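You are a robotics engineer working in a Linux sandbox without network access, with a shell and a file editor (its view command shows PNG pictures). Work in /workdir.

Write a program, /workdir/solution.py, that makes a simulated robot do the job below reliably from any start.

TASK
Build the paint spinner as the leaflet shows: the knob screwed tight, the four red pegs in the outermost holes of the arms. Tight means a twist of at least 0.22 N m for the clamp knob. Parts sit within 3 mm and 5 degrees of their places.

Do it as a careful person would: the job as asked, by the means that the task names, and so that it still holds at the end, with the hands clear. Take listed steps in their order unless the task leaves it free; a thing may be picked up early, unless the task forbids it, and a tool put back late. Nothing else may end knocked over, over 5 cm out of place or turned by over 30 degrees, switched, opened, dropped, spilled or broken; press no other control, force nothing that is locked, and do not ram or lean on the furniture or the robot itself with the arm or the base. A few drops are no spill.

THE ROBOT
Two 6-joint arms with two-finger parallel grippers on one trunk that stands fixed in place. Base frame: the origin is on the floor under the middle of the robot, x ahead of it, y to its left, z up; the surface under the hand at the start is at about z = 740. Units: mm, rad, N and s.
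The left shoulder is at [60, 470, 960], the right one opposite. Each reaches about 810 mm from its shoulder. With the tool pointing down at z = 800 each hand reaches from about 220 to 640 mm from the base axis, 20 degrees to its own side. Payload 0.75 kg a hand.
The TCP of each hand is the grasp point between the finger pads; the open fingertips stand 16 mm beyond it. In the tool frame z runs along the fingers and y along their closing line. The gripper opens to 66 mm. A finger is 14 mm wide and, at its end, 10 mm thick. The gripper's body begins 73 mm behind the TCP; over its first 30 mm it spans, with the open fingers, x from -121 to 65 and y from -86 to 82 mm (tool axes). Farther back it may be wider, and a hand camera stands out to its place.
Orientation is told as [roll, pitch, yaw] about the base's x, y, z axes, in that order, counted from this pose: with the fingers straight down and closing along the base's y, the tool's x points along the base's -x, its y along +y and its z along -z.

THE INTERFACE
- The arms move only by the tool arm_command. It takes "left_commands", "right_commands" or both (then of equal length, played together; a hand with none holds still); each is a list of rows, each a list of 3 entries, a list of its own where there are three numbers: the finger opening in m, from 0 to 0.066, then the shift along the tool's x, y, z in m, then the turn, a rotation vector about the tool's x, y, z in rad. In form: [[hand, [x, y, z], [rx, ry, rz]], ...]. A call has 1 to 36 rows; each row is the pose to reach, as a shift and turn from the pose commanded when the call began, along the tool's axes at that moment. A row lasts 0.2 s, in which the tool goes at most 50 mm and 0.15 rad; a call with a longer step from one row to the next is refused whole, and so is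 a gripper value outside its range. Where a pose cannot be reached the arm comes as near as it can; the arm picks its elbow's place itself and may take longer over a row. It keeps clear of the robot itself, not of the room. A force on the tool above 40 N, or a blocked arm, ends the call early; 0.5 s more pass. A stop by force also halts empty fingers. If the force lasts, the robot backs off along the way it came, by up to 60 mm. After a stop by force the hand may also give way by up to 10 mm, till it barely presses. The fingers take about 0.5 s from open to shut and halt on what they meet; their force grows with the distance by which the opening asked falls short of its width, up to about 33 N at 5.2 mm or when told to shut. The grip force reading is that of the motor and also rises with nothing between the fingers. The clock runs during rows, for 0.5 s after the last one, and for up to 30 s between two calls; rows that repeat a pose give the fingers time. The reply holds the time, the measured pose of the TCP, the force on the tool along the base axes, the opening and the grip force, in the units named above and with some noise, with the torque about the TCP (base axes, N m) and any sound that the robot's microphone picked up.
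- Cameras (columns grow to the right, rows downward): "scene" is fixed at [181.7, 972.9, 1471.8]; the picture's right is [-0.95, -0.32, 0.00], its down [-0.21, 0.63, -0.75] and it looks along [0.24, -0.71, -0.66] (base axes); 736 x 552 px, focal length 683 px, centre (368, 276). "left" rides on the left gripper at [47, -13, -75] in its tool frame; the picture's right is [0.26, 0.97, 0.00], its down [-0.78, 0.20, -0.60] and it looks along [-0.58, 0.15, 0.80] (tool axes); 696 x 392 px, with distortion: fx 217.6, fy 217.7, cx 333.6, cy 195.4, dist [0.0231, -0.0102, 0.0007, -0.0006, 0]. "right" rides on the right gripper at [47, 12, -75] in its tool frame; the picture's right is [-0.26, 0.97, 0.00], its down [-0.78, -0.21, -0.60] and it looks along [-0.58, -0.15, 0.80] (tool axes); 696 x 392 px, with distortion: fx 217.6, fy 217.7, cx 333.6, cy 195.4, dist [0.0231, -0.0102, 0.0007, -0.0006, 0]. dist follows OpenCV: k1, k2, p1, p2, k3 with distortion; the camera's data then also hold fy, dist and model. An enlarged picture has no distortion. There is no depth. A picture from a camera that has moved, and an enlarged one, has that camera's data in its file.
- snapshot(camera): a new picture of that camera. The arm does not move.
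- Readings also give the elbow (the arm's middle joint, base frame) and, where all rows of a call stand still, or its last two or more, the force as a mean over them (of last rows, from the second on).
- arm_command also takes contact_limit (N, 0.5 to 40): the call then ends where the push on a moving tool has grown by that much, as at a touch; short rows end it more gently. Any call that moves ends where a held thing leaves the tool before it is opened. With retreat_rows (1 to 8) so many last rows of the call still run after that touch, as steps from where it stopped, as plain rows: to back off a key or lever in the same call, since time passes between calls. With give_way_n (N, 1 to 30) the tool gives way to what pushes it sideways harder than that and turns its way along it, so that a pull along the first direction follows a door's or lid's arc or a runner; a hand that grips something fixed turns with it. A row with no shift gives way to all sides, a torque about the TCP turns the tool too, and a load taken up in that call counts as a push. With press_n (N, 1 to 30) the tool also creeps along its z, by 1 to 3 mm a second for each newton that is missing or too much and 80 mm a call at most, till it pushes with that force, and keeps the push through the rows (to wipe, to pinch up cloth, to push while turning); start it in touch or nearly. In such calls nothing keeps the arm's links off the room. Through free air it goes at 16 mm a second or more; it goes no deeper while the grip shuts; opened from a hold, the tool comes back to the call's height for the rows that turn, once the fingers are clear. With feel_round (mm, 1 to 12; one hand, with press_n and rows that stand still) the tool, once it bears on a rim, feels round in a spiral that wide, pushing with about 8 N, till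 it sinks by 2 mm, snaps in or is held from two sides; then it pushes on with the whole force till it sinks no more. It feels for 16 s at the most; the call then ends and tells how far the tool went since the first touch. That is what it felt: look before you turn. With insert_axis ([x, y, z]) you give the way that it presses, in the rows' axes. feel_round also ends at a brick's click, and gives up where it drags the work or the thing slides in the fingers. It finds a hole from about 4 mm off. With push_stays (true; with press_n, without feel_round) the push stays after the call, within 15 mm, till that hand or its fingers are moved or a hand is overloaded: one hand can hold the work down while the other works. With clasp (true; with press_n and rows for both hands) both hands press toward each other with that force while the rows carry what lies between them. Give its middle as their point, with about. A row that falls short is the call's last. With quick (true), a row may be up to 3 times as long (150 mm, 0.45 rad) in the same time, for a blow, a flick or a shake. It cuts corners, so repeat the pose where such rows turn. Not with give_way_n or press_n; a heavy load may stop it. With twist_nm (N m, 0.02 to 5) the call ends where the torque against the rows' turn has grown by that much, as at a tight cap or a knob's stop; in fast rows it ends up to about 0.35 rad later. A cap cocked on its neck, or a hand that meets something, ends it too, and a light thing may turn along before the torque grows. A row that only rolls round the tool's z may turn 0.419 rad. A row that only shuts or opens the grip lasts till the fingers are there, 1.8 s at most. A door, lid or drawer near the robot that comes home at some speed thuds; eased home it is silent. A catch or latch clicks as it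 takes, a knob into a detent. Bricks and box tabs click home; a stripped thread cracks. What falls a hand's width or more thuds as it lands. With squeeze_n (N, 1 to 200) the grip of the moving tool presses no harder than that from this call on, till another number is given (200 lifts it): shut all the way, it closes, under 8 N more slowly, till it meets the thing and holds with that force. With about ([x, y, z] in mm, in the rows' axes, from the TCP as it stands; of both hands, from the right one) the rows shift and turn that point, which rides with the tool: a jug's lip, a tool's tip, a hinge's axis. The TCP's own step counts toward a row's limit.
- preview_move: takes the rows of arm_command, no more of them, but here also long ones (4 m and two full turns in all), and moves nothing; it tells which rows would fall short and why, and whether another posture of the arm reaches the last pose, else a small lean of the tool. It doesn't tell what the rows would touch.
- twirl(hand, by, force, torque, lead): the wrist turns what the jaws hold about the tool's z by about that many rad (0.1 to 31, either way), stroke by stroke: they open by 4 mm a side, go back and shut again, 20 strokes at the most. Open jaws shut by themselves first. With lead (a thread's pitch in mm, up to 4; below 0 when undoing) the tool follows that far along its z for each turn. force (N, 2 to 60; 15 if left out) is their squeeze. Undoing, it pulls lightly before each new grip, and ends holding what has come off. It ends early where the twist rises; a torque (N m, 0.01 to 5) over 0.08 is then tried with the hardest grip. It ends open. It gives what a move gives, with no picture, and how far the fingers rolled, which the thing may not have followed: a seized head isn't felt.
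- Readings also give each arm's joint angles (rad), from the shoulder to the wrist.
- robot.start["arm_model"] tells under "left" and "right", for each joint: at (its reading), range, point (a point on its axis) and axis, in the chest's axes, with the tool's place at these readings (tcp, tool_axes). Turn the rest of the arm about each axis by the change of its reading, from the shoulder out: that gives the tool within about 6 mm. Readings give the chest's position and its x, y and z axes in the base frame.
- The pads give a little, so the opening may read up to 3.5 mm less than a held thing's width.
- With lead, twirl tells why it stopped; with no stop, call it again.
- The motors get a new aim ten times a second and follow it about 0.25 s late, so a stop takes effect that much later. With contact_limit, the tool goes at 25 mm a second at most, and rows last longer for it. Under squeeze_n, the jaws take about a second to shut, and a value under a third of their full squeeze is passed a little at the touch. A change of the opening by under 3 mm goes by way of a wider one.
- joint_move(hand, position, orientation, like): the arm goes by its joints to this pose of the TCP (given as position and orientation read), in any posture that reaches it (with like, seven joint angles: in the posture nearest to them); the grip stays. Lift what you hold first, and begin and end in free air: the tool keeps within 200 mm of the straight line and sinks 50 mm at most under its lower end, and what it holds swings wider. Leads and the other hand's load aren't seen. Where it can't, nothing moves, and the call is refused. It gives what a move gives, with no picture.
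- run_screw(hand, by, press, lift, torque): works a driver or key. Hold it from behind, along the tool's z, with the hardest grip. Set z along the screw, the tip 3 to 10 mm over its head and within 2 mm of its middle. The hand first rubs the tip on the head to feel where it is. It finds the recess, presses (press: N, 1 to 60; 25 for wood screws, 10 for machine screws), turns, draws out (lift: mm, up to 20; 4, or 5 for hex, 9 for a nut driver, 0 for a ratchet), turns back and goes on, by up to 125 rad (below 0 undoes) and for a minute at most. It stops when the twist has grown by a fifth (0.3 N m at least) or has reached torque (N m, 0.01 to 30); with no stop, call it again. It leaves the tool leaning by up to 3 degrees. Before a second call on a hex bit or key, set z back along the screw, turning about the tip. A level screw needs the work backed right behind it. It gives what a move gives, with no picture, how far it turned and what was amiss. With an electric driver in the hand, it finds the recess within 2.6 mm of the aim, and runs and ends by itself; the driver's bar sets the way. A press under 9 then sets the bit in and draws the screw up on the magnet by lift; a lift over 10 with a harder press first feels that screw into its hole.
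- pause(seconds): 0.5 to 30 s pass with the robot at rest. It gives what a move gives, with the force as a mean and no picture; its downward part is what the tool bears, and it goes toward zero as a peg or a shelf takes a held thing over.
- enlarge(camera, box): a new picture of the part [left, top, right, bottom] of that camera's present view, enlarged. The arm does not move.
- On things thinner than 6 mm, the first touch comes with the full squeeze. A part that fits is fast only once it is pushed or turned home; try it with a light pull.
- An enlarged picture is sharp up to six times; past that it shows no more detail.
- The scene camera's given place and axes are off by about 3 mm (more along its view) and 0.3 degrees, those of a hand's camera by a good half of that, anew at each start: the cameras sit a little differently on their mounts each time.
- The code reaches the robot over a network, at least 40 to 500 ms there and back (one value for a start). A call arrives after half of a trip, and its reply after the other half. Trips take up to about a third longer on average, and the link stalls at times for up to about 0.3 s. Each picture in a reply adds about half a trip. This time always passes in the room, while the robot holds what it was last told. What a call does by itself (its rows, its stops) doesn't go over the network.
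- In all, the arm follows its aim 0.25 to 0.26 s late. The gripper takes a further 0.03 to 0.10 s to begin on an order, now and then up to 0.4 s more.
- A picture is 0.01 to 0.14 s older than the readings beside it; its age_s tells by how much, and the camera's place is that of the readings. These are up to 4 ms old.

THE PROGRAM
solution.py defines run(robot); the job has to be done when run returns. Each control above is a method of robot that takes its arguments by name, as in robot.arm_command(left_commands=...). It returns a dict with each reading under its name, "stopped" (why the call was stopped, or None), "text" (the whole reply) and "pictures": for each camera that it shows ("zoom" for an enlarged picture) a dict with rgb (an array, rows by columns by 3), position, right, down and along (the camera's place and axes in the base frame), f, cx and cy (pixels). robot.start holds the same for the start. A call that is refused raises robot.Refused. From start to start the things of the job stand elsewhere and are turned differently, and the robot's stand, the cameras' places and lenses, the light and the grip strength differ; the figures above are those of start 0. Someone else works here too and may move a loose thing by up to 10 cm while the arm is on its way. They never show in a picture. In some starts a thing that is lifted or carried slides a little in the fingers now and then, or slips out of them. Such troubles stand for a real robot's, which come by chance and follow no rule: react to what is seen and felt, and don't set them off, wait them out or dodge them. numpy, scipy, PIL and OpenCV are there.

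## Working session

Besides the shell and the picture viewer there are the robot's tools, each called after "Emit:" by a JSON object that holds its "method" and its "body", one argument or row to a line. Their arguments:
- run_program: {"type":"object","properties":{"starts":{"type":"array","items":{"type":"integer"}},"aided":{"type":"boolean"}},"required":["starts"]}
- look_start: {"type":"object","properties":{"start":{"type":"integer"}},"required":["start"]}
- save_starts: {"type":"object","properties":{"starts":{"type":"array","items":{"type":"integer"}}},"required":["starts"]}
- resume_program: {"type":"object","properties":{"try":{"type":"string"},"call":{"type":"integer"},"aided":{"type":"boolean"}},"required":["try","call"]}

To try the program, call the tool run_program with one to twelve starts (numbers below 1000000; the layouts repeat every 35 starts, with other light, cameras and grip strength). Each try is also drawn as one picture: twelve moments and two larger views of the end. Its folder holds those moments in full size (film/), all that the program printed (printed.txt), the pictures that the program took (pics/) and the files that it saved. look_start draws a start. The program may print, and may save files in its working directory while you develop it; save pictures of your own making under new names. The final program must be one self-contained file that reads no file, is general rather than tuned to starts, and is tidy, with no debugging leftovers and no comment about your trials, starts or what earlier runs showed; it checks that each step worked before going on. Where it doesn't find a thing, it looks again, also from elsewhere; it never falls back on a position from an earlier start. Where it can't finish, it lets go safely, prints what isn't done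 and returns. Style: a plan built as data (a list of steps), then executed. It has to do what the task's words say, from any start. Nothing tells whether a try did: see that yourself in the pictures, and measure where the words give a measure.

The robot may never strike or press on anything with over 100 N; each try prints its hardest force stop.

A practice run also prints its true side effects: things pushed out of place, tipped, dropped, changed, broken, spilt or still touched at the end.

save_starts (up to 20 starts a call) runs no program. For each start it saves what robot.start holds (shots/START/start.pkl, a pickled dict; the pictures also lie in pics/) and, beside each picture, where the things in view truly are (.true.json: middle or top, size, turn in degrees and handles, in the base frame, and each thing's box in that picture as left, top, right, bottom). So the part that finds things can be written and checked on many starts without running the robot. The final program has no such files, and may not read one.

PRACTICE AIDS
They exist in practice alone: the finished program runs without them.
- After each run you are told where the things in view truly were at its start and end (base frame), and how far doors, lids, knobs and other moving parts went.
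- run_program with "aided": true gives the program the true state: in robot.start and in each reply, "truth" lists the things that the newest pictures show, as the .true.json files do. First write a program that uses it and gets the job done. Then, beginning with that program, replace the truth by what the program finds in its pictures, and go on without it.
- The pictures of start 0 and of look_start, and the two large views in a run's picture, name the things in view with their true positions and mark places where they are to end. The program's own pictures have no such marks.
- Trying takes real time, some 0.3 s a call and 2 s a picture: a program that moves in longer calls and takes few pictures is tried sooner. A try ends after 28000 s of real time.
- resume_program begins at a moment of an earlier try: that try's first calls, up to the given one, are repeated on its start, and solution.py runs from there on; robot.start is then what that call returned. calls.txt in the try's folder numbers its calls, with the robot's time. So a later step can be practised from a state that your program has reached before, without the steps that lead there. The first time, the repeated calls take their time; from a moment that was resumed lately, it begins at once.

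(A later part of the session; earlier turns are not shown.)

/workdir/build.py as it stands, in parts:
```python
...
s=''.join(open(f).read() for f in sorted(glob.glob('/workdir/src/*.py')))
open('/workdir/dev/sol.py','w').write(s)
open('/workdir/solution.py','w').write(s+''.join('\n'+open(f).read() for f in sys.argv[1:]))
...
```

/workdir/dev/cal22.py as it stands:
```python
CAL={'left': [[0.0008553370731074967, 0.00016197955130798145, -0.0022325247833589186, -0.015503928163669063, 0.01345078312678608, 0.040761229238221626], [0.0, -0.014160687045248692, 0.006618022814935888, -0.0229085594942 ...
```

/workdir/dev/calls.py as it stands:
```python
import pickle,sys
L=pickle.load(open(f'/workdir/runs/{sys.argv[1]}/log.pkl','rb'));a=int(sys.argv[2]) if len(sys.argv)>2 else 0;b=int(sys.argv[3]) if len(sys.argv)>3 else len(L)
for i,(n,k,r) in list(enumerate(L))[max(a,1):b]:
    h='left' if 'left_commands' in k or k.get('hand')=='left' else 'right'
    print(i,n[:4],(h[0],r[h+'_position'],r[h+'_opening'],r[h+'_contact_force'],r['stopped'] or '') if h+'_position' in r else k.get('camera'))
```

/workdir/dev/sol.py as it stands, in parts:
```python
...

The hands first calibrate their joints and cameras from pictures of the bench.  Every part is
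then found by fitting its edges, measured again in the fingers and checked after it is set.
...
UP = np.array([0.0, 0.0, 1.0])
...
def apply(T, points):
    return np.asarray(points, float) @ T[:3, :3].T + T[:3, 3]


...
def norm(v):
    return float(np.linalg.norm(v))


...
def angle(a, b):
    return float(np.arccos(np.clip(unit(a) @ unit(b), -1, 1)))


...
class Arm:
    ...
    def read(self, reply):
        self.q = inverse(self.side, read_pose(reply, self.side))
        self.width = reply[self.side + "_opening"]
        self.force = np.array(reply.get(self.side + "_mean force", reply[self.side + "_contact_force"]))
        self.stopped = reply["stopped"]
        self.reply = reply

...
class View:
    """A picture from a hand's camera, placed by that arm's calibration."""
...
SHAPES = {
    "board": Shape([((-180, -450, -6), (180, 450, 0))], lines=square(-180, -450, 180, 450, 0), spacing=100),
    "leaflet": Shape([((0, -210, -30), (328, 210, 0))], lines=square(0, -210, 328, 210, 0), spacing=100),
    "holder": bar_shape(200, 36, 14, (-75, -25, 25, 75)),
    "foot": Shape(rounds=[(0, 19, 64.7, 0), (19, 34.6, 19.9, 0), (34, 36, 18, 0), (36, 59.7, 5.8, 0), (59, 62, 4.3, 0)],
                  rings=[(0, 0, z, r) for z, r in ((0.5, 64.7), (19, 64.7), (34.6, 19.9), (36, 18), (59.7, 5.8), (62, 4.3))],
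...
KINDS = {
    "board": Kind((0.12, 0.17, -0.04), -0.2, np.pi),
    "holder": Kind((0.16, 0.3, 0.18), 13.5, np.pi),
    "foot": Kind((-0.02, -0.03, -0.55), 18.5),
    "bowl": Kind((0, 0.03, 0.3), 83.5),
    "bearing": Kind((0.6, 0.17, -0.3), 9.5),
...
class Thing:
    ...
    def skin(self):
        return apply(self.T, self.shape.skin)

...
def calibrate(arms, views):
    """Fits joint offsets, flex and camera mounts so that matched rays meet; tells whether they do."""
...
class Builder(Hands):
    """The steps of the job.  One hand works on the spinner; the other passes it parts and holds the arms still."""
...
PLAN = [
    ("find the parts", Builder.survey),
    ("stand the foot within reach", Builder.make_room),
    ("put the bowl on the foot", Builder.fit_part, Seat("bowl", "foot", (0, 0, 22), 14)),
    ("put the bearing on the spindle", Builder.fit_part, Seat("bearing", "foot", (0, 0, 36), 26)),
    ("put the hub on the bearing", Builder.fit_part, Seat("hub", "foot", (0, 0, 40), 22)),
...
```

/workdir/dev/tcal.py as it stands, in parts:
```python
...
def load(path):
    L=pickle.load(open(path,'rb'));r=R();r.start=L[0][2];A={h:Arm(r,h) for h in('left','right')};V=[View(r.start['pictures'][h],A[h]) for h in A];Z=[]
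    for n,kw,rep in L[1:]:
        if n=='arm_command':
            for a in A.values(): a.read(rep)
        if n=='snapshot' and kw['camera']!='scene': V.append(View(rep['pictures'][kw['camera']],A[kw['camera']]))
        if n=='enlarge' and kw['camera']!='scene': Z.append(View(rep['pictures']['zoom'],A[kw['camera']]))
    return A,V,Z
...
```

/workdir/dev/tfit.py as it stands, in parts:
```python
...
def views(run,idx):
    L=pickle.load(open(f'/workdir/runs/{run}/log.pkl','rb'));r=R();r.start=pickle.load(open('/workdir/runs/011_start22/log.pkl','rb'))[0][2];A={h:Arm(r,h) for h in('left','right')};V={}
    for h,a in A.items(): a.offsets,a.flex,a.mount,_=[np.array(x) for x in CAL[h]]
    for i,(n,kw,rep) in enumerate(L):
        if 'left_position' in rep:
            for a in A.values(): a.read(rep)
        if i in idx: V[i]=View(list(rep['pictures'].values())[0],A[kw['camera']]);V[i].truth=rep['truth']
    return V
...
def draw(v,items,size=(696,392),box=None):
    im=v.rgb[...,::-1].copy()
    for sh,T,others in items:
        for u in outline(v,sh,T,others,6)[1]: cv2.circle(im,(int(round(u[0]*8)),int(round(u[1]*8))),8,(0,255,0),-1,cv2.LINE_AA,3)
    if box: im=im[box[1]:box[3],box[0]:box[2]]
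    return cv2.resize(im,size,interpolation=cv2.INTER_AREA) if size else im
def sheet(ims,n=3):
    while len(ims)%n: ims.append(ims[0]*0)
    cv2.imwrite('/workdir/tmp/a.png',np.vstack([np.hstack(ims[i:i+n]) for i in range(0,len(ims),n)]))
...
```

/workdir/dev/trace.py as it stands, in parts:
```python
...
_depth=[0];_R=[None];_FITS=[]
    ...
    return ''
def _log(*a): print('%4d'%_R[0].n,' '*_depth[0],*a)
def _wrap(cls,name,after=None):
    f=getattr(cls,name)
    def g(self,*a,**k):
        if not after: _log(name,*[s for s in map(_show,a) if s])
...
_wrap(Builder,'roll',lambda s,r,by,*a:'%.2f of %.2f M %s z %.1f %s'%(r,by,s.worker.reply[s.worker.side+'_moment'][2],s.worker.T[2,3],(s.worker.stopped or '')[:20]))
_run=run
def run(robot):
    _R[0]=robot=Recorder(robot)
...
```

Emit:
{"method": "run_program", "body": {
  "starts": [22,4],
  "aided": true
}}

```text
start 22: the program ran to its end; ended at 256 s after 122 calls; force stops 0; side effects: none; picture: runs/026_start22/film.png
truly, at the start (base frame, mm): spinner foot middle [418.0, 199.0, 777.0], turned 79.0 degrees; splash bowl middle [448.0, 453.0, 788.0], turned -88.0 degrees; ball bearing middle [292.0, 62.0, 751.0], turned 134.0 degrees; spinner hub middle [291.0, -19.0, 772.0], turned -11.0 degrees; blue spinner arm middle [470.0, -222.0, 750.0], turned 164.0 degrees; orange spinner arm middle [444.0, -16.0, 752.0], turned 87.0 degrees; carrier peg middle [358.0, 89.0, 766.0], turned -129.0 degrees; carrier peg middle [565.0, 208.0, 766.0], turned 136.0 degrees; carrier peg middle [321.0, -201.0, 766.0], turned -136.0 degrees; carrier peg middle [592.0, 96.0, 766.0], turned -140.0 degrees; clamp knob middle [271.0, -100.0, 755.0], turned 126.0 degrees; peg holder middle [551.0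, -44.0, 753.0], turned -90.0 degrees; spinner board middle [448.0, 247.0, 743.0], turned -90.0 degrees
truly, at the end (base frame, mm): spinner foot middle [341.0, 252.0, 777.0], turned 79.0 degrees; splash bowl middle [341.0, 252.0, 810.0], turned -123.0 degrees; ball bearing middle [292.0, 62.0, 751.0], turned 134.0 degrees; spinner hub middle [291.0, -19.0, 772.0], turned -11.0 degrees; blue spinner arm middle [469.0, -222.0, 750.0], turned 164.0 degrees; orange spinner arm middle [444.0, -16.0, 752.0], turned 87.0 degrees; carrier peg middle [358.0, 89.0, 766.0], turned -129.0 degrees; carrier peg middle [565.0, 208.0, 766.0], turned 136.0 degrees; carrier peg middle [321.0, -201.0, 766.0], turned -136.0 degrees; carrier peg middle [592.0, 96.0, 766.0], turned -140.0 degrees; clamp knob middle [271.0, -99.0, 755.0], turned 126.0 degrees; spinner board middle [448.0, 247.0, 743.0], turned -90.0 degrees; teal t-shirt middle [300.0, -595.0, 762.0]; spinner leaflet middle [748.0, 202.0, 873.0], turned -89.0 degrees
  36  slide foot[415. 197. 748.]
  36   take foot[415. 197. 748.] l0/-0.00(0.0)@[415. 197.]
  54  take bowl[447. 451. 746.] l0/-0.00(0.0)@[447. 451.]
  67  seat bowl(0, 0, 22) l0/-0.00(0.0)@[339. 250.]
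  69   TROUBLE the bowl is not seen in the fingers
put the bowl on the foot: the bowl is not seen in the fingers
  70  stand l0/-0.00(0.0)@[457. 462.]
  78   lower off [ 1.6 -2.5  4.9] F [-4.2 -2.4 19.8] w 3.5
  82  take bowl[468. 460. 746.] l0/-0.00(0.0)@[468. 460.]
  94  seat bowl(0, 0, 22) l0/-0.00(0.0)@[339. 250.]
 117   lower off [ 0.3 -2.  -1.4] F [ 0.6 -3.  -0.1] w 2.9
 118   sits True [ 0.6 -1.7  0.2] tilt 0.8
 121   check_seated bowl[340. 246. 766.] bowl(0, 0, 22)
 122    sits True [0.3 2.3 2. ] tilt 0.5
put the bearing on the spindle: no hand reaches the place of the bearing
put the bearing on the spindle: no hand reaches the place of the bearing
put the bearing on the spindle: no hand reaches the place of the bearing
put the bearing on the spindle: no hand reaches the place of the bearing
not done: put the bearing on the spindle; put the hub on the bearing; lay the blue arm on the hub; lay the orange arm across it; set the knob on the stud; screw the knob tight; put a peg in an outermost hole of the blue arm; put a peg in an outermost hole of the blue arm; put a peg in an outermost hole of the orange arm; put a peg in an outermost hole of the orange arm; take the hands away
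 122  END cpu 103

start 4: the program ran to its end; ended at 918 s after 530 calls; force stops 1, the hardest at 40 N; side effects: none; picture: runs/026_start4/film.png
truly, at the start (base frame, mm): spinner foot middle [413.0, 181.0, 777.0], turned -153.0 degrees; splash bowl middle [426.0, 462.0, 788.0], turned 74.0 degrees; ball bearing middle [305.0, 2.0, 751.0], turned -169.0 degrees; spinner hub middle [312.0, -156.0, 772.0], turned 149.0 degrees; blue spinner arm middle [368.0, -145.0, 752.0], turned -90.0 degrees; orange spinner arm middle [423.0, -145.0, 752.0], turned -90.0 degrees; carrier peg middle [485.0, 68.0, 766.0], turned 117.0 degrees; carrier peg middle [351.0, 57.0, 766.0], turned -164.0 degrees; carrier peg middle [478.0, -21.0, 766.0], turned -7.0 degrees; carrier peg middle [274.0, -279.0, 766.0], turned 58.0 degrees; clamp knob middle [335.0, -299.0, 755.0], turned -23.0 degrees; spinner board middle [398.0, 145.0, 743.0], turned -90.0 degrees; spinner leaflet middle [695.0, 145.0, 873.0], turned -90.0 degrees; peg holder middle [503.0, -145.0, 753.0], turned -90.0 degrees
truly, at the end (base frame, mm): spinner foot middle [405.0, 199.0, 777.0], turned -154.0 degrees; splash bowl middle [405.0, 199.0, 810.0], turned 41.0 degrees; spinner hub middle [405.0, 199.0, 812.0], turned 177.0 degrees; blue spinner arm middle [405.0, 199.0, 822.0], turned -93.0 degrees; orange spinner arm middle [405.0, 199.0, 822.0], turned -3.0 degrees; carrier peg middle [351.0, 57.0, 766.0], turned -164.0 degrees; carrier peg middle [274.0, -279.0, 766.0], turned 58.0 degrees; clamp knob middle [405.0, 199.0, 844.0], turned 61.0 degrees; spinner board middle [398.0, 145.0, 743.0], turned -90.0 degrees; teal t-shirt middle [250.0, -695.0, 762.0]; spinner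 leaflet middle [695.0, 145.0, 873.0], turned -90.0 degrees; peg holder middle [503.0, -145.0, 753.0], turned -90.0 degrees
.6 1.  9.5] w 18.9
 309  take orange arm[342. -51. 747.] l-30/0.15(0.5)@[342. -51.]
 323  seat orange arm(0, 0, 0) l-30/0.15(0.5)@[401. 198.]
 345   lower off [0.9 0.2 5.7] F [0.2 1.4 6.7] w 19.0
 346   sits False [ 1.2 -0.8  5.7] tilt 0.6
 377   lower off [ 1.3  0.5 -0.5] F [-0.9  0.4 12.3] w 19.0
 378   sits True [ 0.1 -1.1  0.3] tilt 0.7
 381   check_seated orange arm[403. 200. 816.] orange arm(0, 0, 0)
 382    sits True [-0.5  0.3  0.6] tilt 0.7
 382  take knob[ 335. -299.  746.] r0/-0.00(0.0)@[ 335. -299.]
 396  stand r0/-0.00(0.0)@[254. -52.]
 404   lower off [ 0.7 -0.7  2.7] F [-0.5 -2.4 10.5] w 32.8
 408  take knob[253. -53. 747.] l0/-0.00(0.1)@[253. -53.]
 422  seat knob(0, 0, 49) l0/-0.00(0.1)@[402. 200.]
 436   lower off [-0.3  0.3  2.7] F [-0.6  3.1 11. ] w 32.2
 437   sits True [-0.5 -0.1  2.5] tilt 0.3
 440   check_seated knob[401. 199. 836.] knob(0, 0, 49)
 441    sits False [-0.7  0.   3.9] tilt 0.2
 441    TROUBLE the knob is not in its place
set the knob on the stud: the knob is not in its place
 441  take knob[401. 199. 836.] l0/-0.00(0.1)@[401. 199.]
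 454  seat knob(0, 0, 49) l0/-0.00(0.1)@[402. 199.]
 478   lower off [0.7 0.  2.3] F [-2.5  2.  14.3] w 33.1
 479   sits True [-0.9  0.3  2.6] tilt 0.7
 482   check_seated knob[403. 200. 836.] knob(0, 0, 49)
 483    sits True [-2.1  1.  -0.5] tilt 2.2
 483  look_at_rotor
 503  screw
 505   roll -0.00 of -0.00 M 0.02 z 844.1 
 512   roll 0.30 of 2.40 M -0.08 z 844.5 stopped in row 3 (le
 514   roll -0.30 of -0.30 M -0.04 z 844.6 
 516   TROUBLE the left hand was stopped: stopped in row 2 (left hand): the force on the tool passed its limit at 40 N (the readings are from after the stop); the commanded pose is now the measured one
screw the knob tight: the left hand was stopped: stopped in row 2 (left hand): the force on the tool passed its limit at 40 N (the readings are from after the stop); the commanded pose is now the measured one
 520  look_at_rotor
 524   TROUBLE the arms are not seen
screw the knob tight: the arms are not seen
 524  look_at_rotor
 527   TROUBLE the arms are not seen
screw the knob tight: the arms are not seen
 527  look_at_rotor
 530   TROUBLE the arms are not seen
screw the knob tight: the arms are not seen
not done: screw the knob tight; put a peg in an outermost hole of the blue arm; put a peg in an outermost hole of the blue arm; put a peg in an outermost hole of the orange arm; put a peg in an outermost hole of the orange arm; take the hands away
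 530  END cpu 157
```

```bash
cd /workdir && python3 - <<'E'
def sub(f,a,b,n=1):
    s=open(f).read();assert a in s,(f,a);open(f,'w').write(s.replace(a,b,n))
sub('dev/trace.py',"def _log(*a): print('%4d'%_R[0].n,' '*_depth[0],*a)","_OUT=[]\ndef _log(*a):\n    if not _OUT: _OUT.append(open('trace.txt','w'))\n    print('%4d'%_R[0].n,' '*_depth[0],*a,file=_OUT[0],flush=True)")
sub('dev/trace.py',"_run=run\n","PLAN=[(t,getattr(Builder,f.__name__),*a) for t,f,*a in PLAN]\n_run=run\n")
E
head -42 runs/026_start4/printed.txt | cut -c1-150; python3 dev/calls.py 026_start4 496 520
```

```text
  36  slide foot[410. 181. 747.]
  36   take foot[410. 181. 747.] l0/-0.00(0.0)@[410. 181.]
  52  take bowl[423. 463. 745.] l0/-0.00(0.0)@[423. 463.]
  57   find bowl[423. 463. 745.]
  60   TROUBLE the bowl was not where it had been
put the bowl on the foot: the bowl was not where it had been
  60  take bowl[361. 453. 747.] l0/-0.00(0.0)@[361. 453.]
  74  seat bowl(0, 0, 22) l0/-0.00(0.0)@[402. 200.]
  94   lower off [1.7 0.7 6. ] F [3.2 2.7 6.3] w 4.0
  95   sits False [1.3 0.7 6.3] tilt 0.8
 111   lower off [-0.2  0.4 10.2] F [1.1 0.  4. ] w 4.0
 112   sits False [-1.3  0.5 10.3] tilt 0.1
 142   lower off [-0.6 -3.1 -2.8] F [ 1.6 -3.6  0.9] w 3.9
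 143   sits True [ 0.2 -1.4  0.7] tilt 0.3
 146   check_seated bowl[402. 197. 768.] bowl(0, 0, 22)
 147    sits True [0.5 1.8 1.4] tilt 0.5
 147  take bearing[303.   2. 746.] l0/-0.00(0.7)@[303.   2.]
 160  seat bearing(0, 0, 36) l0/-0.00(0.7)@[402. 198.]
 193   lower off [ 0.5 -0.8  0.3] F [ 1.3 -1.9  2.8] w 30.6
 194   sits True [ 0.1 -2.  -1.3] tilt 3.8
 197   check_seated bearing[402. 199. 782.] bearing(0, 0, 36)
 198    sits True [ 0.3 -1.  -0.3] tilt 2.2
 198  take hub[ 311. -156.  746.] l0/0.45(1.0)@[ 311. -156.]
 212  seat hub(0, 0, 40) l0/0.45(0.8)@[401. 201.]
 228   lower off [ 0.7 -0.6 -1. ] F [ 2.2 -0.1  1.7] w 47.4
 229   sits True [ 0.2 -1.1  0.1] tilt 0.4
 232   check_seated hub[402. 200. 787.] hub(0, 0, 40)
 233    sits True [-0.1 -1.1 -0.4] tilt 0.7
 233  take blue arm[ 367. -145.  746.] l-30/0.45(1.1)@[ 367. -145.]
 246  seat blue arm(0, 0, 30) l-30/0.45(1.0)@[401. 200.]
 279   lower off [ 1.  -0.5  0.9] F [-3.   5.7 10.3] w 19.4
 280   sits True [-0.2 -1.8  0.1] tilt 2.1
 283   check_seated blue arm[402. 198. 816.] blue arm(0, 0, 30)
 284    sits True [-0.2 -0.4  0.3] tilt 0.6
 284  take orange arm[ 422. -144.  746.] r30/-0.00(0.0)@[ 422. -144.]
 298  stand r30/-0.00(0.0)@[342. -51.]
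 305   lower off [1.2 0.9 2.7] F [0.6 1.  9.5] w 18.9
 309  take orange arm[342. -51. 747.] l-30/0.15(0.5)@[342. -51.]
 323  seat orange arm(0, 0, 0) l-30/0.15(0.5)@[401. 198.]
 345   lower off [0.9 0.2 5.7] F [0.2 1.4 6.7] w 19.0
 346   sits False [ 1.2 -0.8  5.7] tilt 0.6
 377   lower off [ 1.3  0.5 -0.5] F [-0.9  0.4 12.3] w 19.0
496 arm_ ('r', [267.9, -34.4, 899.5], 65.8, [-3.1, -6.2, 0.7], '')
497 arm_ ('r', [329.9, 69.8, 900.5], 65.8, [-4.0, -8.3, -0.1], '')
498 arm_ ('r', [345.7, 95.6, 848.8], 65.8, [-4.2, -8.4, 1.7], '')
499 arm_ ('r', [345.5, 95.2, 848.8], 65.8, [-1.1, -1.3, -3.4], '')
500 arm_ ('r', [348.9, 95.2, 810.9], 65.8, [-0.4, -1.3, 2.9], '')
501 arm_ ('r', [347.9, 96.5, 811.2], 65.8, [3.5, 7.2, -3.6], '')
502 arm_ ('r', [346.1, 96.1, 810.2], 65.8, [4.1, 8.6, -2.3], '')
503 arm_ ('r', [346.0, 96.6, 810.6], 65.8, [-0.4, -0.2, -1.0], '')
504 arm_ ('l', [405.1, 199.6, 843.3], 46.4, [-3.5, 3.9, 29.7], '')
505 arm_ ('l', [405.1, 199.6, 843.3], 46.4, [-3.9, 3.9, 28.5], '')
506 arm_ ('l', [405.1, 199.7, 843.3], 46.4, [-6.2, 6.9, 24.5], '')
507 arm_ ('l', [405.2, 199.8, 843.2], 46.4, [-4.5, 6.1, 26.0], '')
508 arm_ ('l', [405.4, 199.7, 843.2], 46.4, [-8.3, 7.5, 30.0], '')
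509 arm_ ('l', [405.4, 199.6, 843.3], 46.4, [-2.5, 2.9, 17.0], '')
510 arm_ ('r', [346.7, 97.5, 812.5], 65.8, [-1.5, -4.2, -0.3], '')
511 arm_ ('l', [405.2, 199.2, 843.4], 32.4, [-1.9, 2.6, 11.3], '')
512 arm_ ('l', [406.9, 199.7, 843.6], 32.4, [0.2, 0.9, 2.5], 'stopped in row 3 (left hand): the torque grew by the amount asked; the commanded pose is now the measured one')
513 arm_ ('l', [406.8, 199.6, 843.8], 46.3, [0.5, 0.2, 0.9], '')
514 arm_ ('l', [407.1, 200.3, 843.8], 46.3, [-0.1, 1.0, 1.4], '')
515 arm_ ('l', [406.6, 199.5, 843.0], 46.4, [-4.5, 9.8, 35.2], '')
516 arm_ ('l', [406.4, 199.2, 843.4], 46.4, [-0.9, 1.6, 4.0], 'stopped in row 2 (left hand): the force on the tool passed its limit at 40 N (the readings are from after the stop); the commanded pose is now the measured one')
517 arm_ ('l', [406.7, 199.2, 843.5], 49.8, [1.8, -1.5, 4.2], '')
518 arm_ ('l', [406.8, 201.6, 895.7], 49.6, [-0.7, -0.5, -4.8], '')
519 arm_ ('r', [344.0, 96.5, 873.3], 65.8, [0.3, -0.6, -3.6], '')
```

View /workdir/runs/026_start4/film.png

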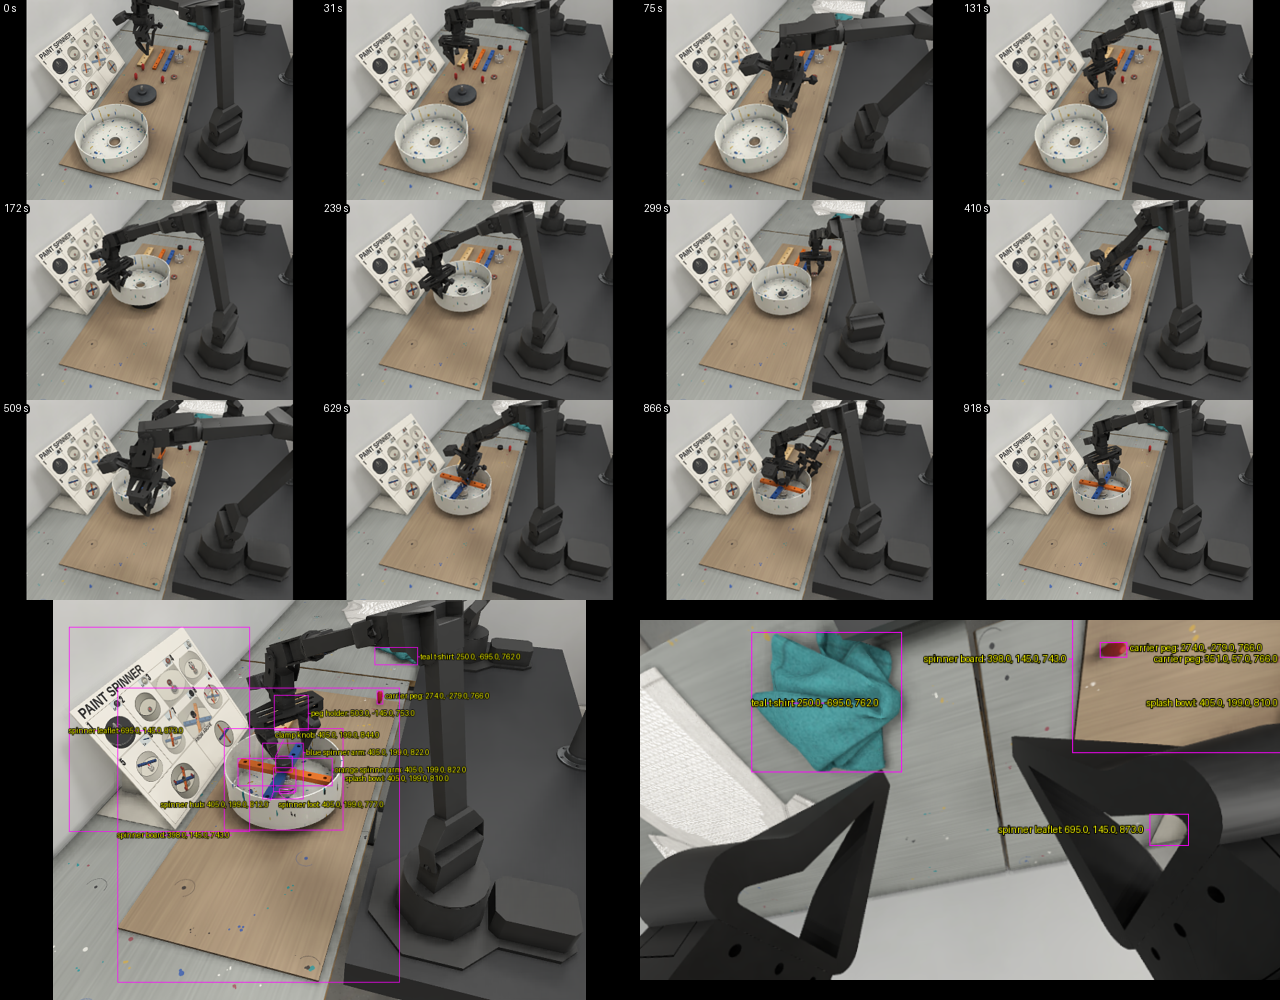

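```bash
cd /workdir && head -5 runs/026_start4/calls.txt | cut -c1-200; ls -l --time-style=full-iso runs/026_start4/ runs/026_start22 | cut -c24-; ls -l --time-style=full-iso runs/026_start4/pics | awk 'NR%30==2{print $7,$9}'; python3 - <<'E'
import pickle,numpy as np
np.set_printoptions(precision=1,suppress=True,linewidth=200)
F=pickle.load(open('runs/026_start4/fits.pkl','rb'))
for n,name,g,T,s,v in F:
    if n>=480 or 74<n<150: print(n,name,'%.2f'%s,T[:3,3],T[:3,3]-g[:3,3],'tilt %.1f'%np.degrees(np.arccos(min(1,T[2,2]))),v)
E
```

```text
1 4.0 s arm_command
2 8.0 s arm_command
3 9.4 s arm_command
4 9.7 s snapshot
5 12.2 s arm_command


t     2658 1970-01-01 00:00:00.000000000 +0000 calls.txt
t     4096 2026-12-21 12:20:23.098607274 +0000 film
t  1434816 1970-01-01 00:00:00.000000000 +0000 film.png
t    28966 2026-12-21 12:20:05.578606436 +0000 fits.pkl
t 32785400 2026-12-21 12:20:05.574606436 +0000 log.pkl
t     4096 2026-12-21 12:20:01.772033778 +0000 pics
t     1424 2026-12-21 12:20:05.502606432 +0000 printed.txt
t    84480 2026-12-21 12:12:23.378043752 +0000 solution.py



t     12130 1970-01-01 00:00:00.000000000 +0000 calls.txt
t      4096 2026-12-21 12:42:53.898671916 +0000 film
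t   1371340 1970-01-01 00:00:00.000000000 +0000 film.png
t     80564 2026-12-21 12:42:21.735206470 +0000 fits.pkl
t 101378624 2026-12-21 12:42:21.730670377 +0000 log.pkl
t     12288 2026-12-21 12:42:20.117328676 +0000 pics
t      4414 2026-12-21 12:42:21.506670366 +0000 printed.txt
t     84480 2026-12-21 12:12:23.247609730 +0000 solution.py
00:00:00.000000000 000_left.json
00:00:00.000000000 036_right.json
00:00:00.000000000 101_zoom.json
00:00:00.000000000 177_left.json
00:00:00.000000000 262_zoom.json
00:00:00.000000000 338_right.json
00:00:00.000000000 420_zoom.json
00:00:00.000000000 486_zoom.json
00:00:00.000000000 579_zoom.json
76 bowl 0.25 [405.  200.2 818.3] [ 3.1 -2.  -0.9] tilt 0.3 [76]
76 bowl 0.32 [405.7 202.4 816.6] [3.8 0.1 1.4] tilt 3.0 [76]
76 bowl 0.42 [406.4 205.8 825.5] [4.5 3.6 2.4] tilt 3.0 [76]
76 bowl 0.18 [394.7 205.1 819.2] [ 3.4 -1.4 -1.1] tilt 10.6 [76]
76 bowl 0.49 [410.5 200.6 821.8] [-1.9  2.6  1.5] tilt 5.3 [76]
76 bowl 0.21 [406.3 198.7 811.1] [ 4.4 -3.6 -0.1] tilt 1.4 [76]
76 bowl 0.40 [406.1 207.2 827.2] [4.2 5.  0. ] tilt 3.6 [76]
76 bowl 0.17 [379.5 211.3 824.1] [ 0.8 -0.2 -0.8] tilt 25.8 [76]
76 bowl 0.14 [425.7 194.1 824.1] [ 0.7  1.3 -0.7] tilt 22.9 [76]
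76 foot 0.82 [401.7 200.3 747.1] [0.1 0.  0. ] tilt 0.3 [76]
82 bowl 0.54 [401.  201.8 786.5] [0.1 0.2 0.4] tilt 1.0 [82]
82 bowl 0.54 [400.  199.9 782.9] [-0.5 -1.9  0.8] tilt 2.7 [82]
82 bowl 0.51 [401.2 202.7 787.5] [-0.1  1.2 -2.6] tilt 1.1 [82]
82 bowl 0.23 [394.8 203.6 785.8] [ 4.1 -2.2 -0.8] tilt 11.0 [82]
82 bowl 0.25 [406.3 200.  786.8] [-4.7  2.5 -1.1] tilt 11.0 [82]
82 bowl 0.36 [399.7 200.8 778.2] [-0.6 -1.2 -0. ] tilt 0.6 [82]
82 bowl 0.32 [402.3 205.4 793.8] [ 0.6  4.1 -0.3] tilt 2.4 [82]
82 bowl 0.16 [382.6 208.  789.5] [ 4.3 -2.8 -0.7] tilt 26.4 [82]
82 bowl 0.16 [421.5 191.  792.9] [-1.5 -1.6 -0.2] tilt 27.0 [82]
82 foot 0.77 [402.3 199.9 746.3] [ 0.6 -0.4 -0.8] tilt 0.4 [76, 82]
84 bowl 0.51 [403.5 199.4 787.5] [0.1 0.1 0. ] tilt 0.6 [84]
84 bowl 0.46 [401.6 197.6 782.4] [-1.4 -1.9 -1. ] tilt 2.8 [84]
84 bowl 0.49 [403.6 200.4 788.5] [-0.   1.1 -2.9] tilt 0.6 [84]
84 bowl 0.23 [397.1 201.5 787.4] [ 4.  -1.9 -0.2] tilt 11.4 [84]
84 bowl 0.26 [408.8 197.5 788. ] [-4.6  2.1 -1.4] tilt 12.6 [84]
84 bowl 0.54 [401.8 196.  781.1] [-1.  -3.6  1.7] tilt 2.0 [84]
84 bowl 0.33 [404.6 203.  794.6] [ 0.7  3.8 -0.8] tilt 4.2 [84]
84 bowl 0.13 [385.4 206.6 790. ] [ 4.7 -1.9 -0.8] tilt 25.3 [84]
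84 bowl 0.17 [427.5 187.8 795.6] [ 2.4 -2.9  0.7] tilt 24.3 [84]
84 foot 0.72 [402.1 199.6 746.3] [-0.2 -0.3 -0. ] tilt 0.4 [76, 84]
88 bowl 0.52 [401.7 200.2 787.1] [ 0.  -0.1 -0.1] tilt 0.4 [88]
88 bowl 0.40 [399.9 198.6 782.6] [-1.4 -1.7 -0.7] tilt 3.3 [88]
88 bowl 0.50 [401.8 201.3 788.3] [-0.1  1.2 -2.9] tilt 0.5 [88]
88 bowl 0.22 [395.5 202.5 787.3] [ 4.  -1.9 -0.2] tilt 11.7 [88]
88 bowl 0.23 [407.1 198.4 787.7] [-4.6  2.2 -1.5] tilt 11.9 [88]
88 bowl 0.55 [399.9 196.8 780.9] [-1.2 -3.7  1.7] tilt 2.6 [88]
88 bowl 0.25 [400.8 204.9 794.7] [-1.4  4.9 -0.5] tilt 2.3 [88]
88 bowl 0.13 [382.4 206.7 790. ] [ 3.3 -2.7 -0.9] tilt 25.3 [88]
88 bowl 0.18 [425.3 188.7 795.1] [ 1.9 -2.7  0.6] tilt 23.0 [88]
88 foot 0.73 [402.  199.3 745.8] [-0.1 -0.2 -0.5] tilt 0.4 [76, 88]
95 bowl 0.54 [403.2 198.8 772.7] [-1.1 -1.1 -0.6] tilt 0.4 [95]
95 bowl 0.39 [404.7 201.1 770. ] [0.6 1.1 0.7] tilt 1.7 [95]
95 bowl 0.49 [403.8 201.1 775.8] [-0.8  1.4 -1.5] tilt 0.7 [95]
95 bowl 0.30 [394.1 202.  772.3] [ 0.  -2.  -1.1] tilt 9.8 [95]
95 bowl 0.16 [413.8 195.8 775.4] [-0.5  0.  -0. ] tilt 10.2 [95]
95 bowl 0.32 [402.1 198.3 765.6] [-1.7 -1.8  0.3] tilt 0.6 [95]
95 bowl 0.33 [404.1 202.8 779.8] [-0.8  3.2 -1.5] tilt 1.9 [95]
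95 bowl 0.11 [386.5 207.5 776.4] [ 4.8 -1.4 -0.3] tilt 24.9 [95]
95 bowl 0.19 [424.9 191.7 780.7] [-1.2  0.6 -0.2] tilt 21.5 [95]
95 foot 0.76 [401.9 198.  744.3] [-0.1 -1.3 -1.5] tilt 0.5 [76, 95]
98 bowl 0.47 [404.1 197.8 814.1] [ 1.3  0.  -1. ] tilt 1.4 [98]
98 bowl 0.65 [402.6 196.1 810.4] [ 0.1 -1.8 -0.8] tilt 2.5 [98]
98 bowl 0.47 [404.6 201.1 817.8] [ 1.6  3.4 -1.3] tilt 1.7 [98]
98 bowl 0.17 [397.  201.9 815.7] [ 4.5 -0.1  0.3] tilt 10.9 [98]
98 bowl 0.30 [409.1 197.2 816.5] [-3.9  3.5 -0.5] tilt 13.2 [98]
98 bowl 0.70 [402.7 195.3 809.5] [ 0.5 -2.7  2.4] tilt 2.1 [98]
98 bowl 0.25 [401.6 200.3 822.8] [-1.7  2.7 -0.3] tilt 3.7 [98]
98 bowl 0.14 [380.4 207.1 819.3] [0.5 0.  0.4] tilt 27.0 [98]
98 bowl 0.15 [424.1 190.  822.4] [-0.8  1.2 -0. ] tilt 23.3 [98]
98 foot 0.80 [402.  198.4 745. ] [0.1 0.4 0.7] tilt 0.6 [98]
104 bowl 0.79 [400.3 199.5 784.7] [-0.2  0.4  0.2] tilt 0.9 [104]
104 foot 0.73 [401.9 199.5 745.8] [-0.1  1.1  0.8] tilt 0.4 [98, 104]
107 bowl 0.79 [401.8 199.4 787.5] [-0.1 -0.  -0. ] tilt 0.6 [107]
107 foot 0.73 [402.  199.7 746.3] [0.1 0.2 0.5] tilt 0.4 [98, 107]
112 bowl 0.83 [400.5 200.3 778.2] [-0.8 -0.2  0.5] tilt 0.5 [112]
112 foot 0.75 [401.8 199.4 745.9] [-0.2 -0.3 -0.4] tilt 0.4 [98, 112]
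115 bowl 0.80 [402.6 201.1 816.2] [ 0.6  0.2 -0.5] tilt 0.5 [115]
115 foot 0.87 [402.  200.3 746.9] [0.2 1.  1. ] tilt 0.4 [115]
121 bowl 0.82 [403.2 200.7 788.5] [ 0.  -0.  -0.1] tilt 0.5 [121]
121 foot 0.79 [401.8 201.  747.5] [-0.2  0.7  0.6] tilt 0.3 [115, 121]
126 bowl 0.84 [402.5 200.  788.9] [-0.   0.1  0.1] tilt 0.3 [126]
126 foot 0.81 [401.7 201.1 747.7] [-0.   0.1  0.2] tilt 0.3 [115, 126]
131 bowl 0.84 [402.4 200.  789.1] [ 0.  -0.1 -0. ] tilt 0.5 [131]
131 foot 0.77 [401.9 201.1 747.8] [ 0.2 -0.   0.1] tilt 0.3 [115, 131]
134 bowl 0.85 [401.7 201.7 788.9] [0.  0.1 0.1] tilt 0.2 [134]
134 foot 0.79 [401.9 201.4 747.7] [-0.1  0.3 -0.1] tilt 0.2 [115, 134]
143 bowl 0.77 [401.9 197.1 767.6] [ 0.5 -0.5  0.4] tilt 0.7 [143]
143 foot 0.75 [401.8 198.3 745. ] [-0.  -3.1 -2.7] tilt 0.5 [115, 143]
147 foot 0.74 [401.7 197.7 744.3] [-0.2 -0.6 -0.7] tilt 0.4 [147]
147 bowl 0.73 [402.3 199.6 767.7] [0.3 2.9 0.5] tilt 0.2 [147]
483 hub 0.83 [402.9 199.6 782.5] [ 1.  -0.3 -1.4] tilt 2.0 [483]
483 knob 0.68 [403.7 199.2 831.1] [-1.3  0.4 -2.9] tilt 3.2 [483]
486 orange arm 0.50 [403.  199.2 808.7] [-1.   1.3 -4.6] tilt 2.9 [486]
488 knob 0.58 [400.9 204.4 824.8] [-3.3  4.4 -1.6] tilt 6.6 [488]
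524 orange arm 0.31 [395.7 210.  806.2] [ 0.3  3.4 -0.1] tilt 0.0 [524]
527 orange arm 0.39 [397.4 210.2 805.9] [ 2.   3.6 -0.5] tilt 0.0 [527]
530 orange arm 0.33 [398.5 209.9 805.4] [ 3.1  3.2 -0.9] tilt 0.0 [530]
```

```bash
cd /workdir && cat > dev/an.py <<'E'
import sys;sys.path.insert(0,'/workdir/dev')
from sol import *
import pickle,os,time,glob
from tfit import draw,sheet
np.set_printoptions(precision=1,suppress=True,linewidth=200)
class R:pass
class Run:
    def __init__(s,name):
        s.dir=d=glob.glob(f'/workdir/runs/{name}')[0];s.L=pickle.load(open(d+'/log.pkl','rb'));s.F=pickle.load(open(d+'/fits.pkl','rb')) if os.path.exists(d+'/fits.pkl') else []
        r=R();r.start=s.L[0][2];s.B=Builder(r);s.A={a.side:a for a in s.B.arms}
        if not os.path.exists(d+'/calib.pkl'):
            V=[s.view(i) for i in range(1,38) if s.L[i][0]=='snapshot'][:16];calibrate(s.B.arms,V);pickle.dump([(a.offsets,a.flex,a.mount) for a in s.B.arms],open(d+'/calib.pkl','wb'))
        for a,c in zip(s.B.arms,pickle.load(open(d+'/calib.pkl','rb'))): a.offsets,a.flex,a.mount=c
    def at(s,i):
        j=max(k for k in range(i+1) if 'left_position' in s.L[k][2])
        for a in s.A.values(): a.read(s.L[j][2])
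    def view(s,i):
        s.at(i);n,k,r=s.L[i];return View(list(r['pictures'].values())[0],s.A[k['camera']])
    def truth(s,i,name,at):
        t=[t for t in s.L[i][2].get('truth',[]) if name.split()[0] in t['name'] and ('holder' in t['name'])==(name=='holder') and ('board' in t['name'])==(name=='board')]
        return min(t,key=lambda t:norm(np.array(t['centre'])-at)) if t else None
    def fits(s,a,b,names=None,least=0):
        for n,name,g,T,q,v in s.F:
            if a<=n<=b and name in KINDS and (not names or name in names) and q>=least:
                c=apply(T,(0,0,SHAPES[name].skin[:,2].max()/2));t=s.truth(n,name,c)
                print(n,name,'%.2f'%q,'d',T[:3,3]-g[:3,3],'tilt %.1f'%np.degrees(angle(T[:3,2],UP)),*(['err',c-t['centre'],'t',t['tilt']] if t else []),len(v))
    def pic(s,i,name=None,k=-1,which=3,size=(696,392)):
        f=[x for x in s.F if x[0]==i and (name is None or x[1]==name)];f=[f[k]] if name else list({x[1]:x for x in sorted(f,key=lambda x:x[4])}.values())
        im=draw(s.view(i),[(SHAPES[x[1]],x[which],()) for x in f],size);cv2.putText(im,str(i),(4,16),0,.55,(0,255,255),2);return im
E
python3 - <<'E'
import sys;sys.path.insert(0,'dev')
from an import *
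r=Run('026_start4');r.fits(147,441,least=.3)
sheet([r.pic(76,'bowl',0,2),r.pic(104),r.pic(162),r.pic(194)],2)
E
```

```text
147 foot 0.74 d [-0.2 -0.6 -0.7] tilt 0.4 err [-2.3 -2.1 -1.7] t 0 1
147 bowl 0.73 d [0.3 2.9 0.5] tilt 0.2 err [-1.8 -0.4 -0.3] t 0 1
150 blue arm 0.98 d [ 1.2 -1.2 -0.5] tilt 0.1 err [-0.1 -0.8 -0.9] t 0 1
150 orange arm 0.98 d [ 1.2 -1.2 -0.8] tilt 0.2 err [ 0.  -0.5 -1.1] t 0 1
150 hub 0.71 d [ 0.8 -1.6 -1.1] tilt 0.8 err [-0.2 -1.5 -1.1] t 0 1
150 bearing 0.96 d [ 0.9 -1.2 -1.8] tilt 0.8 err [-0.9 -1.2 -1.8] t 0 1
150 peg 0.67 d [ 2.   0.1 -1.9] tilt 0.2 err [ 0.3 -0.4 -2.8] t 0 1
152 bearing 0.99 d [ 0.8 -1.3 -1.3] tilt 0.2 err [-1.  -1.3 -1.5] t 0 1
154 bearing 0.99 d [ 0.5 -0.4 -2.1] tilt 0.1 err [-0.5 -1.7 -2.3] t 0 2
162 bearing 0.95 d [1.1 0.9 1.2] tilt 1.1 err [-2.7 -1.  -0.8] t 1 1
162 foot 0.54 d [-0.5  1.7 -0.5] tilt 0.3 err [-2.9 -0.4 -2.2] t 0 1
168 bearing 0.98 d [-0.1  0.2  0.3] tilt 0.3 err [-2.5 -1.1 -0.3] t 2 1
168 foot 0.61 d [0.1 0.5 1.5] tilt 0.3 err [-2.9  0.1 -0.7] t 0 2
173 bearing 0.98 d [0. 0. 0.] tilt 0.3 err [-2.8 -1.  -0.6] t 2 1
173 foot 0.55 d [0.1 1.1 1.3] tilt 0.6 err [-2.7  0.8  0.6] t 0 2
178 bearing 0.99 d [-0. -0. -0.] tilt 0.5 err [-3.  -0.3 -0.7] t 1 1
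178 foot 0.63 d [0.1 0.4 0.6] tilt 1.0 err [-2.6  1.   1.3] t 0 2
181 bearing 0.98 d [-0. -0. -0.] tilt 1.6 err [-2.4 -0.5 -0.5] t 1 1
181 foot 0.65 d [-0.1  0.2 -0.2] tilt 1.2 err [-2.7  1.1  1.1] t 0 2
194 bearing 1.00 d [ 0.2 -0.9 -1.2] tilt 2.5 err [-3.  -0.9 -1.4] t 1 1
194 foot 0.67 d [-0.   0.1  0. ] tilt 1.5 err [-2.7  1.   1.1] t 0 2
198 foot 0.59 d [ 0.   0.  -1.3] tilt 1.5 err [-2.7  1.1 -0.2] t 0 1
198 bearing 0.96 d [-0.7  0.7  0.5] tilt 1.8 err [-2.6 -0.1 -0.8] t 0 1
201 blue arm 1.00 d [ 1.5 -1.3 -0.5] tilt 0.1 err [ 0.2 -0.9 -1. ] t 0 1
201 orange arm 0.97 d [ 1.4 -1.2 -0.7] tilt 0.2 err [ 0.3 -0.4 -1. ] t 0 1
201 hub 0.63 d [ 1.2 -1.3 -0.5] tilt 0.8 err [ 0.  -1.2 -0.5] t 0 1
201 knob 0.83 d [ 0.7 -1.9 -1.2] tilt 0.6 err [ 0.8 -1.5 -1. ] t 0 1
203 hub 0.78 d [ 0.8 -1.  -0.3] tilt 0.3 err [-0.1 -1.3 -0.3] t 0 1
205 hub 0.77 d [ 0.6  0.1 -0. ] tilt 0.2 err [ 0.5 -1.2 -0. ] t 0 2
215 hub 0.80 d [0.7 0.2 0.9] tilt 0.8 err [-2.6  0.  -0.9] t 1 1
215 foot 0.78 d [-0.2  0.4  0.5] tilt 1.5 err [-2.9  1.5  0.3] t 0 1
218 hub 0.78 d [-0.1  0.1  0.1] tilt 1.4 err [-2.5  0.1  0.1] t 2 1
218 foot 0.77 d [-0.3 -0.5  1.2] tilt 1.2 err [-3.2  1.1  1.6] t 0 2
229 hub 0.85 d [-0.1  0.   0. ] tilt 1.1 err [-2.1 -0.3 -0.4] t 1 1
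229 foot 0.77 d [ 0.4  0.3 -1.1] tilt 1.2 err [-2.9  1.4  0.5] t 0 2
233 hub 0.82 d [-0.7  0.  -0.5] tilt 0.7 err [-2.1 -0.1  0.1] t 0 1
236 blue arm 0.96 d [ 1.4 -1.3 -0.7] tilt 0.6 err [ 0.  -0.8 -1.2] t 0 1
236 orange arm 0.97 d [ 1.2 -1.1 -0.9] tilt 0.3 err [ 0.1 -0.4 -1.2] t 0 1
236 knob 0.79 d [ 0.5  0.1 -0.4] tilt 0.3 err [ 0.6  0.5 -0.2] t 0 1
238 blue arm 0.98 d [ 1.5 -1.3 -0.4] tilt 1.4 err [ 0.  -0.9 -0.4] t 0 1
240 blue arm 0.96 d [ 0.2 -0.1 -0.5] tilt 1.4 err [ 0.3 -1.  -0.5] t 0 2
249 blue arm 0.91 d [ 0.4 -0.9 -0.6] tilt 1.7 err [-2.6 -1.   0.2] t 2 1
249 hub 0.78 d [-0.5 -1.4 -1.3] tilt 0.3 err [-2.6 -1.3 -1.2] t 0 1
255 blue arm 0.92 d [-0.  -0.  -0.1] tilt 0.4 err [-2.1 -0.4  0.5] t 0 1
255 hub 0.72 d [ 0.5  0.1 -0.3] tilt 0.7 err [-2.  -1.4 -1.6] t 0 2
260 blue arm 0.94 d [-0.  0.  0.] tilt 0.6 err [-2.7 -0.7 -0. ] t 1 1
260 hub 0.74 d [0.1 0.  0.3] tilt 0.2 err [-2.  -1.2 -1.2] t 0 2
263 blue arm 0.96 d [-0. -0. -0.] tilt 0.2 err [-2.9 -0.9 -0.2] t 0 1
263 hub 0.69 d [0.  0.3 0.2] tilt 0.6 err [-2.2 -1.  -1. ] t 0 2
268 blue arm 0.98 d [-0. -0. -0.] tilt 0.7 err [-2.3 -0.7 -0.6] t 1 1
268 hub 0.70 d [ 0.3  0.1 -0.1] tilt 0.6 err [-2.  -0.9 -1.2] t 0 2
280 blue arm 1.00 d [-0.1  0.   0.2] tilt 0.8 err [-2.2 -0.4  0.1] t 1 1
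280 hub 0.70 d [0.7 2.2 1.3] tilt 2.2 err [-1.6  0.5  0.1] t 0 2
284 hub 0.77 d [-0.5 -2.5 -0.8] tilt 0.7 err [-1.7 -1.3 -0.6] t 0 1
284 blue arm 0.97 d [-1.1  1.6  0.3] tilt 0.1 err [-2.  -0.7 -0.4] t 0 1
288 orange arm 0.97 d [0.3 0.2 0.5] tilt 0.4 err [-0.8  0.9  0.2] t 0 1
290 orange arm 0.99 d [0.2 0.5 0.3] tilt 0.4 err [-1.   1.2  0.3] t 0 1
292 orange arm 1.00 d [-0.2 -0.   0.3] tilt 0.6 err [-1.2  1.2  0.3] t 0 2
302 orange arm 0.99 d [-0.   1.   0.8] tilt 1.2 err [-1.3  0.4  1.3] t 0 1
309 orange arm 1.00 d [-1.2 -1.2  0.7] tilt 0.6 err [-1.3  0.7  0.7] t 0 1
313 orange arm 1.00 d [ 0.9 -1.  -1.2] tilt 1.0 err [-0.4 -0.4 -0.5] t 0 1
313 peg 0.65 d [ 1.7  1.  -1. ] tilt 0.2 err [-0.1  0.5 -1.9] t 0 1
315 orange arm 1.00 d [ 1.3 -0.8 -0.2] tilt 1.5 err [-0.1 -0.2 -0.2] t 0 1
317 orange arm 0.97 d [-0.2 -0.2 -0.3] tilt 1.6 err [-0.3 -0.4 -0.3] t 0 2
325 orange arm 0.86 d [1.7 0.1 0.9] tilt 2.1 err [-2.5 -0.3  0.1] t 2 1
325 blue arm 0.98 d [-0.1  0.5  0.1] tilt 0.6 err [-2.1 -0.2 -0.3] t 0 1
331 orange arm 0.94 d [ 1.1  1.  -0.9] tilt 5.3 err [-1.   0.3 -0.9] t 1 1
331 blue arm 0.99 d [0.2 0.2 0.2] tilt 0.9 err [-1.9  0.  -0. ] t 0 2
336 orange arm 0.94 d [ 0.1 -0.  -0.1] tilt 0.8 err [-0.6  0.3 -0.9] t 5 1
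336 blue arm 0.99 d [0.1 0.2 0. ] tilt 0.9 err [-1.8  0.2  0. ] t 0 2
346 orange arm 0.99 d [-0.1  0.  -0.1] tilt 1.1 err [-1.1  0.7 -1.4] t 5 1
346 blue arm 0.98 d [-0.2 -0.6 -0.2] tilt 0.5 err [-1.9 -0.4 -0.1] t 0 2
349 orange arm 0.97 d [-0.3  0.   0.4] tilt 0.9 err [-1.7  0.1 -0.9] t 5 1
349 blue arm 0.98 d [-0.1  0.8  0. ] tilt 0.6 err [-2.1  0.4 -0.1] t 0 1
353 orange arm 0.97 d [ 0.3 -0.  -0.2] tilt 0.7 err [-1.  -0.  -1.1] t 5 1
353 blue arm 0.99 d [-0.   0.1 -0.2] tilt 0.8 err [-2.1  0.5 -0.3] t 0 2
356 orange arm 0.97 d [ 0.  0. -0.] tilt 0.8 err [-1.7 -0.1 -0.9] t 5 1
356 blue arm 0.99 d [ 0.1 -0.2  0.2] tilt 0.8 err [-2.1  0.3 -0.1] t 0 2
361 orange arm 0.98 d [-0.1 -0.   0. ] tilt 1.1 err [-1.7 -0.3 -1.3] t 5 1
361 blue arm 0.98 d [-0.1 -0.  -0.1] tilt 0.8 err [-2.2  0.2 -0.3] t 0 2
366 orange arm 0.98 d [-0. -0.  0.] tilt 1.0 err [-1.4  0.6 -1. ] t 5 1
366 blue arm 0.99 d [0.2 0.1 0.2] tilt 0.8 err [-2.   0.3 -0. ] t 0 2
378 orange arm 0.95 d [ 0.8 -0.1  0.1] tilt 0.9 err [-0.7 -0.3 -1. ] t 4 1
378 blue arm 0.80 d [ 1.2  0.4 -0.3] tilt 1.1 err [-0.8 -0.2 -0.3] t 0 2
382 blue arm 1.00 d [ 0.   0.2 -0.7] tilt 0.7 err [-1.8 -0.1 -1. ] t 0 1
382 orange arm 1.00 d [-1.2 -0.6  0.5] tilt 0.2 err [-2.1  0.5 -0.4] t 0 1
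386 knob 0.80 d [ 0.2  0.6 -0.5] tilt 0.2 err [ 0.3  1.1 -0.4] t 0 1
386 peg 0.80 d [ 0.   1.6 -2.1] tilt 0.4 err [-0.4  1.1 -2.6] t 0 1
388 knob 0.66 d [ 0.4  0.5 -0.2] tilt 0.2 err [ 0.5  1.  -0.2] t 0 1
390 knob 0.73 d [ 0.1  0.1 -0.1] tilt 0.3 err [ 0.6  1.1 -0.1] t 0 2
398 peg 0.69 d [1.4 3.4 0.2] tilt 0.4 err [-0.5  2.8 -0.6] t 0 1
400 knob 0.84 d [ 0.2 -0.5  0.3] tilt 0.4 err [-1.   0.2  0.9] t 1 1
408 knob 0.83 d [-1.2 -0.5  0.7] tilt 0.3 err [-0.8  0.2  0.7] t 0 1
412 knob 0.84 d [ 0.3 -1.4 -0.5] tilt 0.3 err [-0.4 -1.2  0.2] t 0 1
412 peg 0.67 d [ 0.3 -0.4  0.9] tilt 0.6 err [-1.5 -0.8  0. ] t 0 1
414 knob 0.88 d [ 0.7 -1.4  0.2] tilt 0.3 err [-0.1 -1.2  0.2] t 0 1
416 knob 0.87 d [-0.2 -0.1  0.1] tilt 0.5 err [-0.2 -1.3  0.1] t 0 2
424 knob 0.91 d [ 0.7  0.3 -0. ] tilt 0.8 err [-2.4 -0.7 -0.7] t 1 1
424 hub 0.72 d [-1.4 -1.4 -1. ] tilt 0.4 err [-2.4 -0.1 -2.2] t 0 1
430 knob 0.95 d [-0.1  0.  -0.1] tilt 0.4 err [-2.3  0.2  0.2] t 1 1
430 hub 0.78 d [-0.1  0.4  0.2] tilt 0.5 err [-2.4  0.3 -2. ] t 0 2
432 knob 0.94 d [ 0.   0.  -0.1] tilt 0.3 err [-2.3 -0.1  0.2] t 0 1
432 hub 0.76 d [ 0.2 -0.2 -0.2] tilt 0.4 err [-2.3  0.1 -2.2] t 0 2
437 knob 0.94 d [-0.1  0.   0.1] tilt 0.6 err [-1.7  0.1  0.2] t 0 1
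437 hub 0.79 d [-0.   0.2 -0.1] tilt 0.3 err [-1.4 -0.7 -2.3] t 0 2
441 hub 0.79 d [ 0.  -0.2 -1.1] tilt 0.5 err [-2.2 -0.8 -3.3] t 0 1
441 knob 0.87 d [-0.4 -0.   1. ] tilt 0.7 err [-2.6 -0.7  0.6] t 0 1
```

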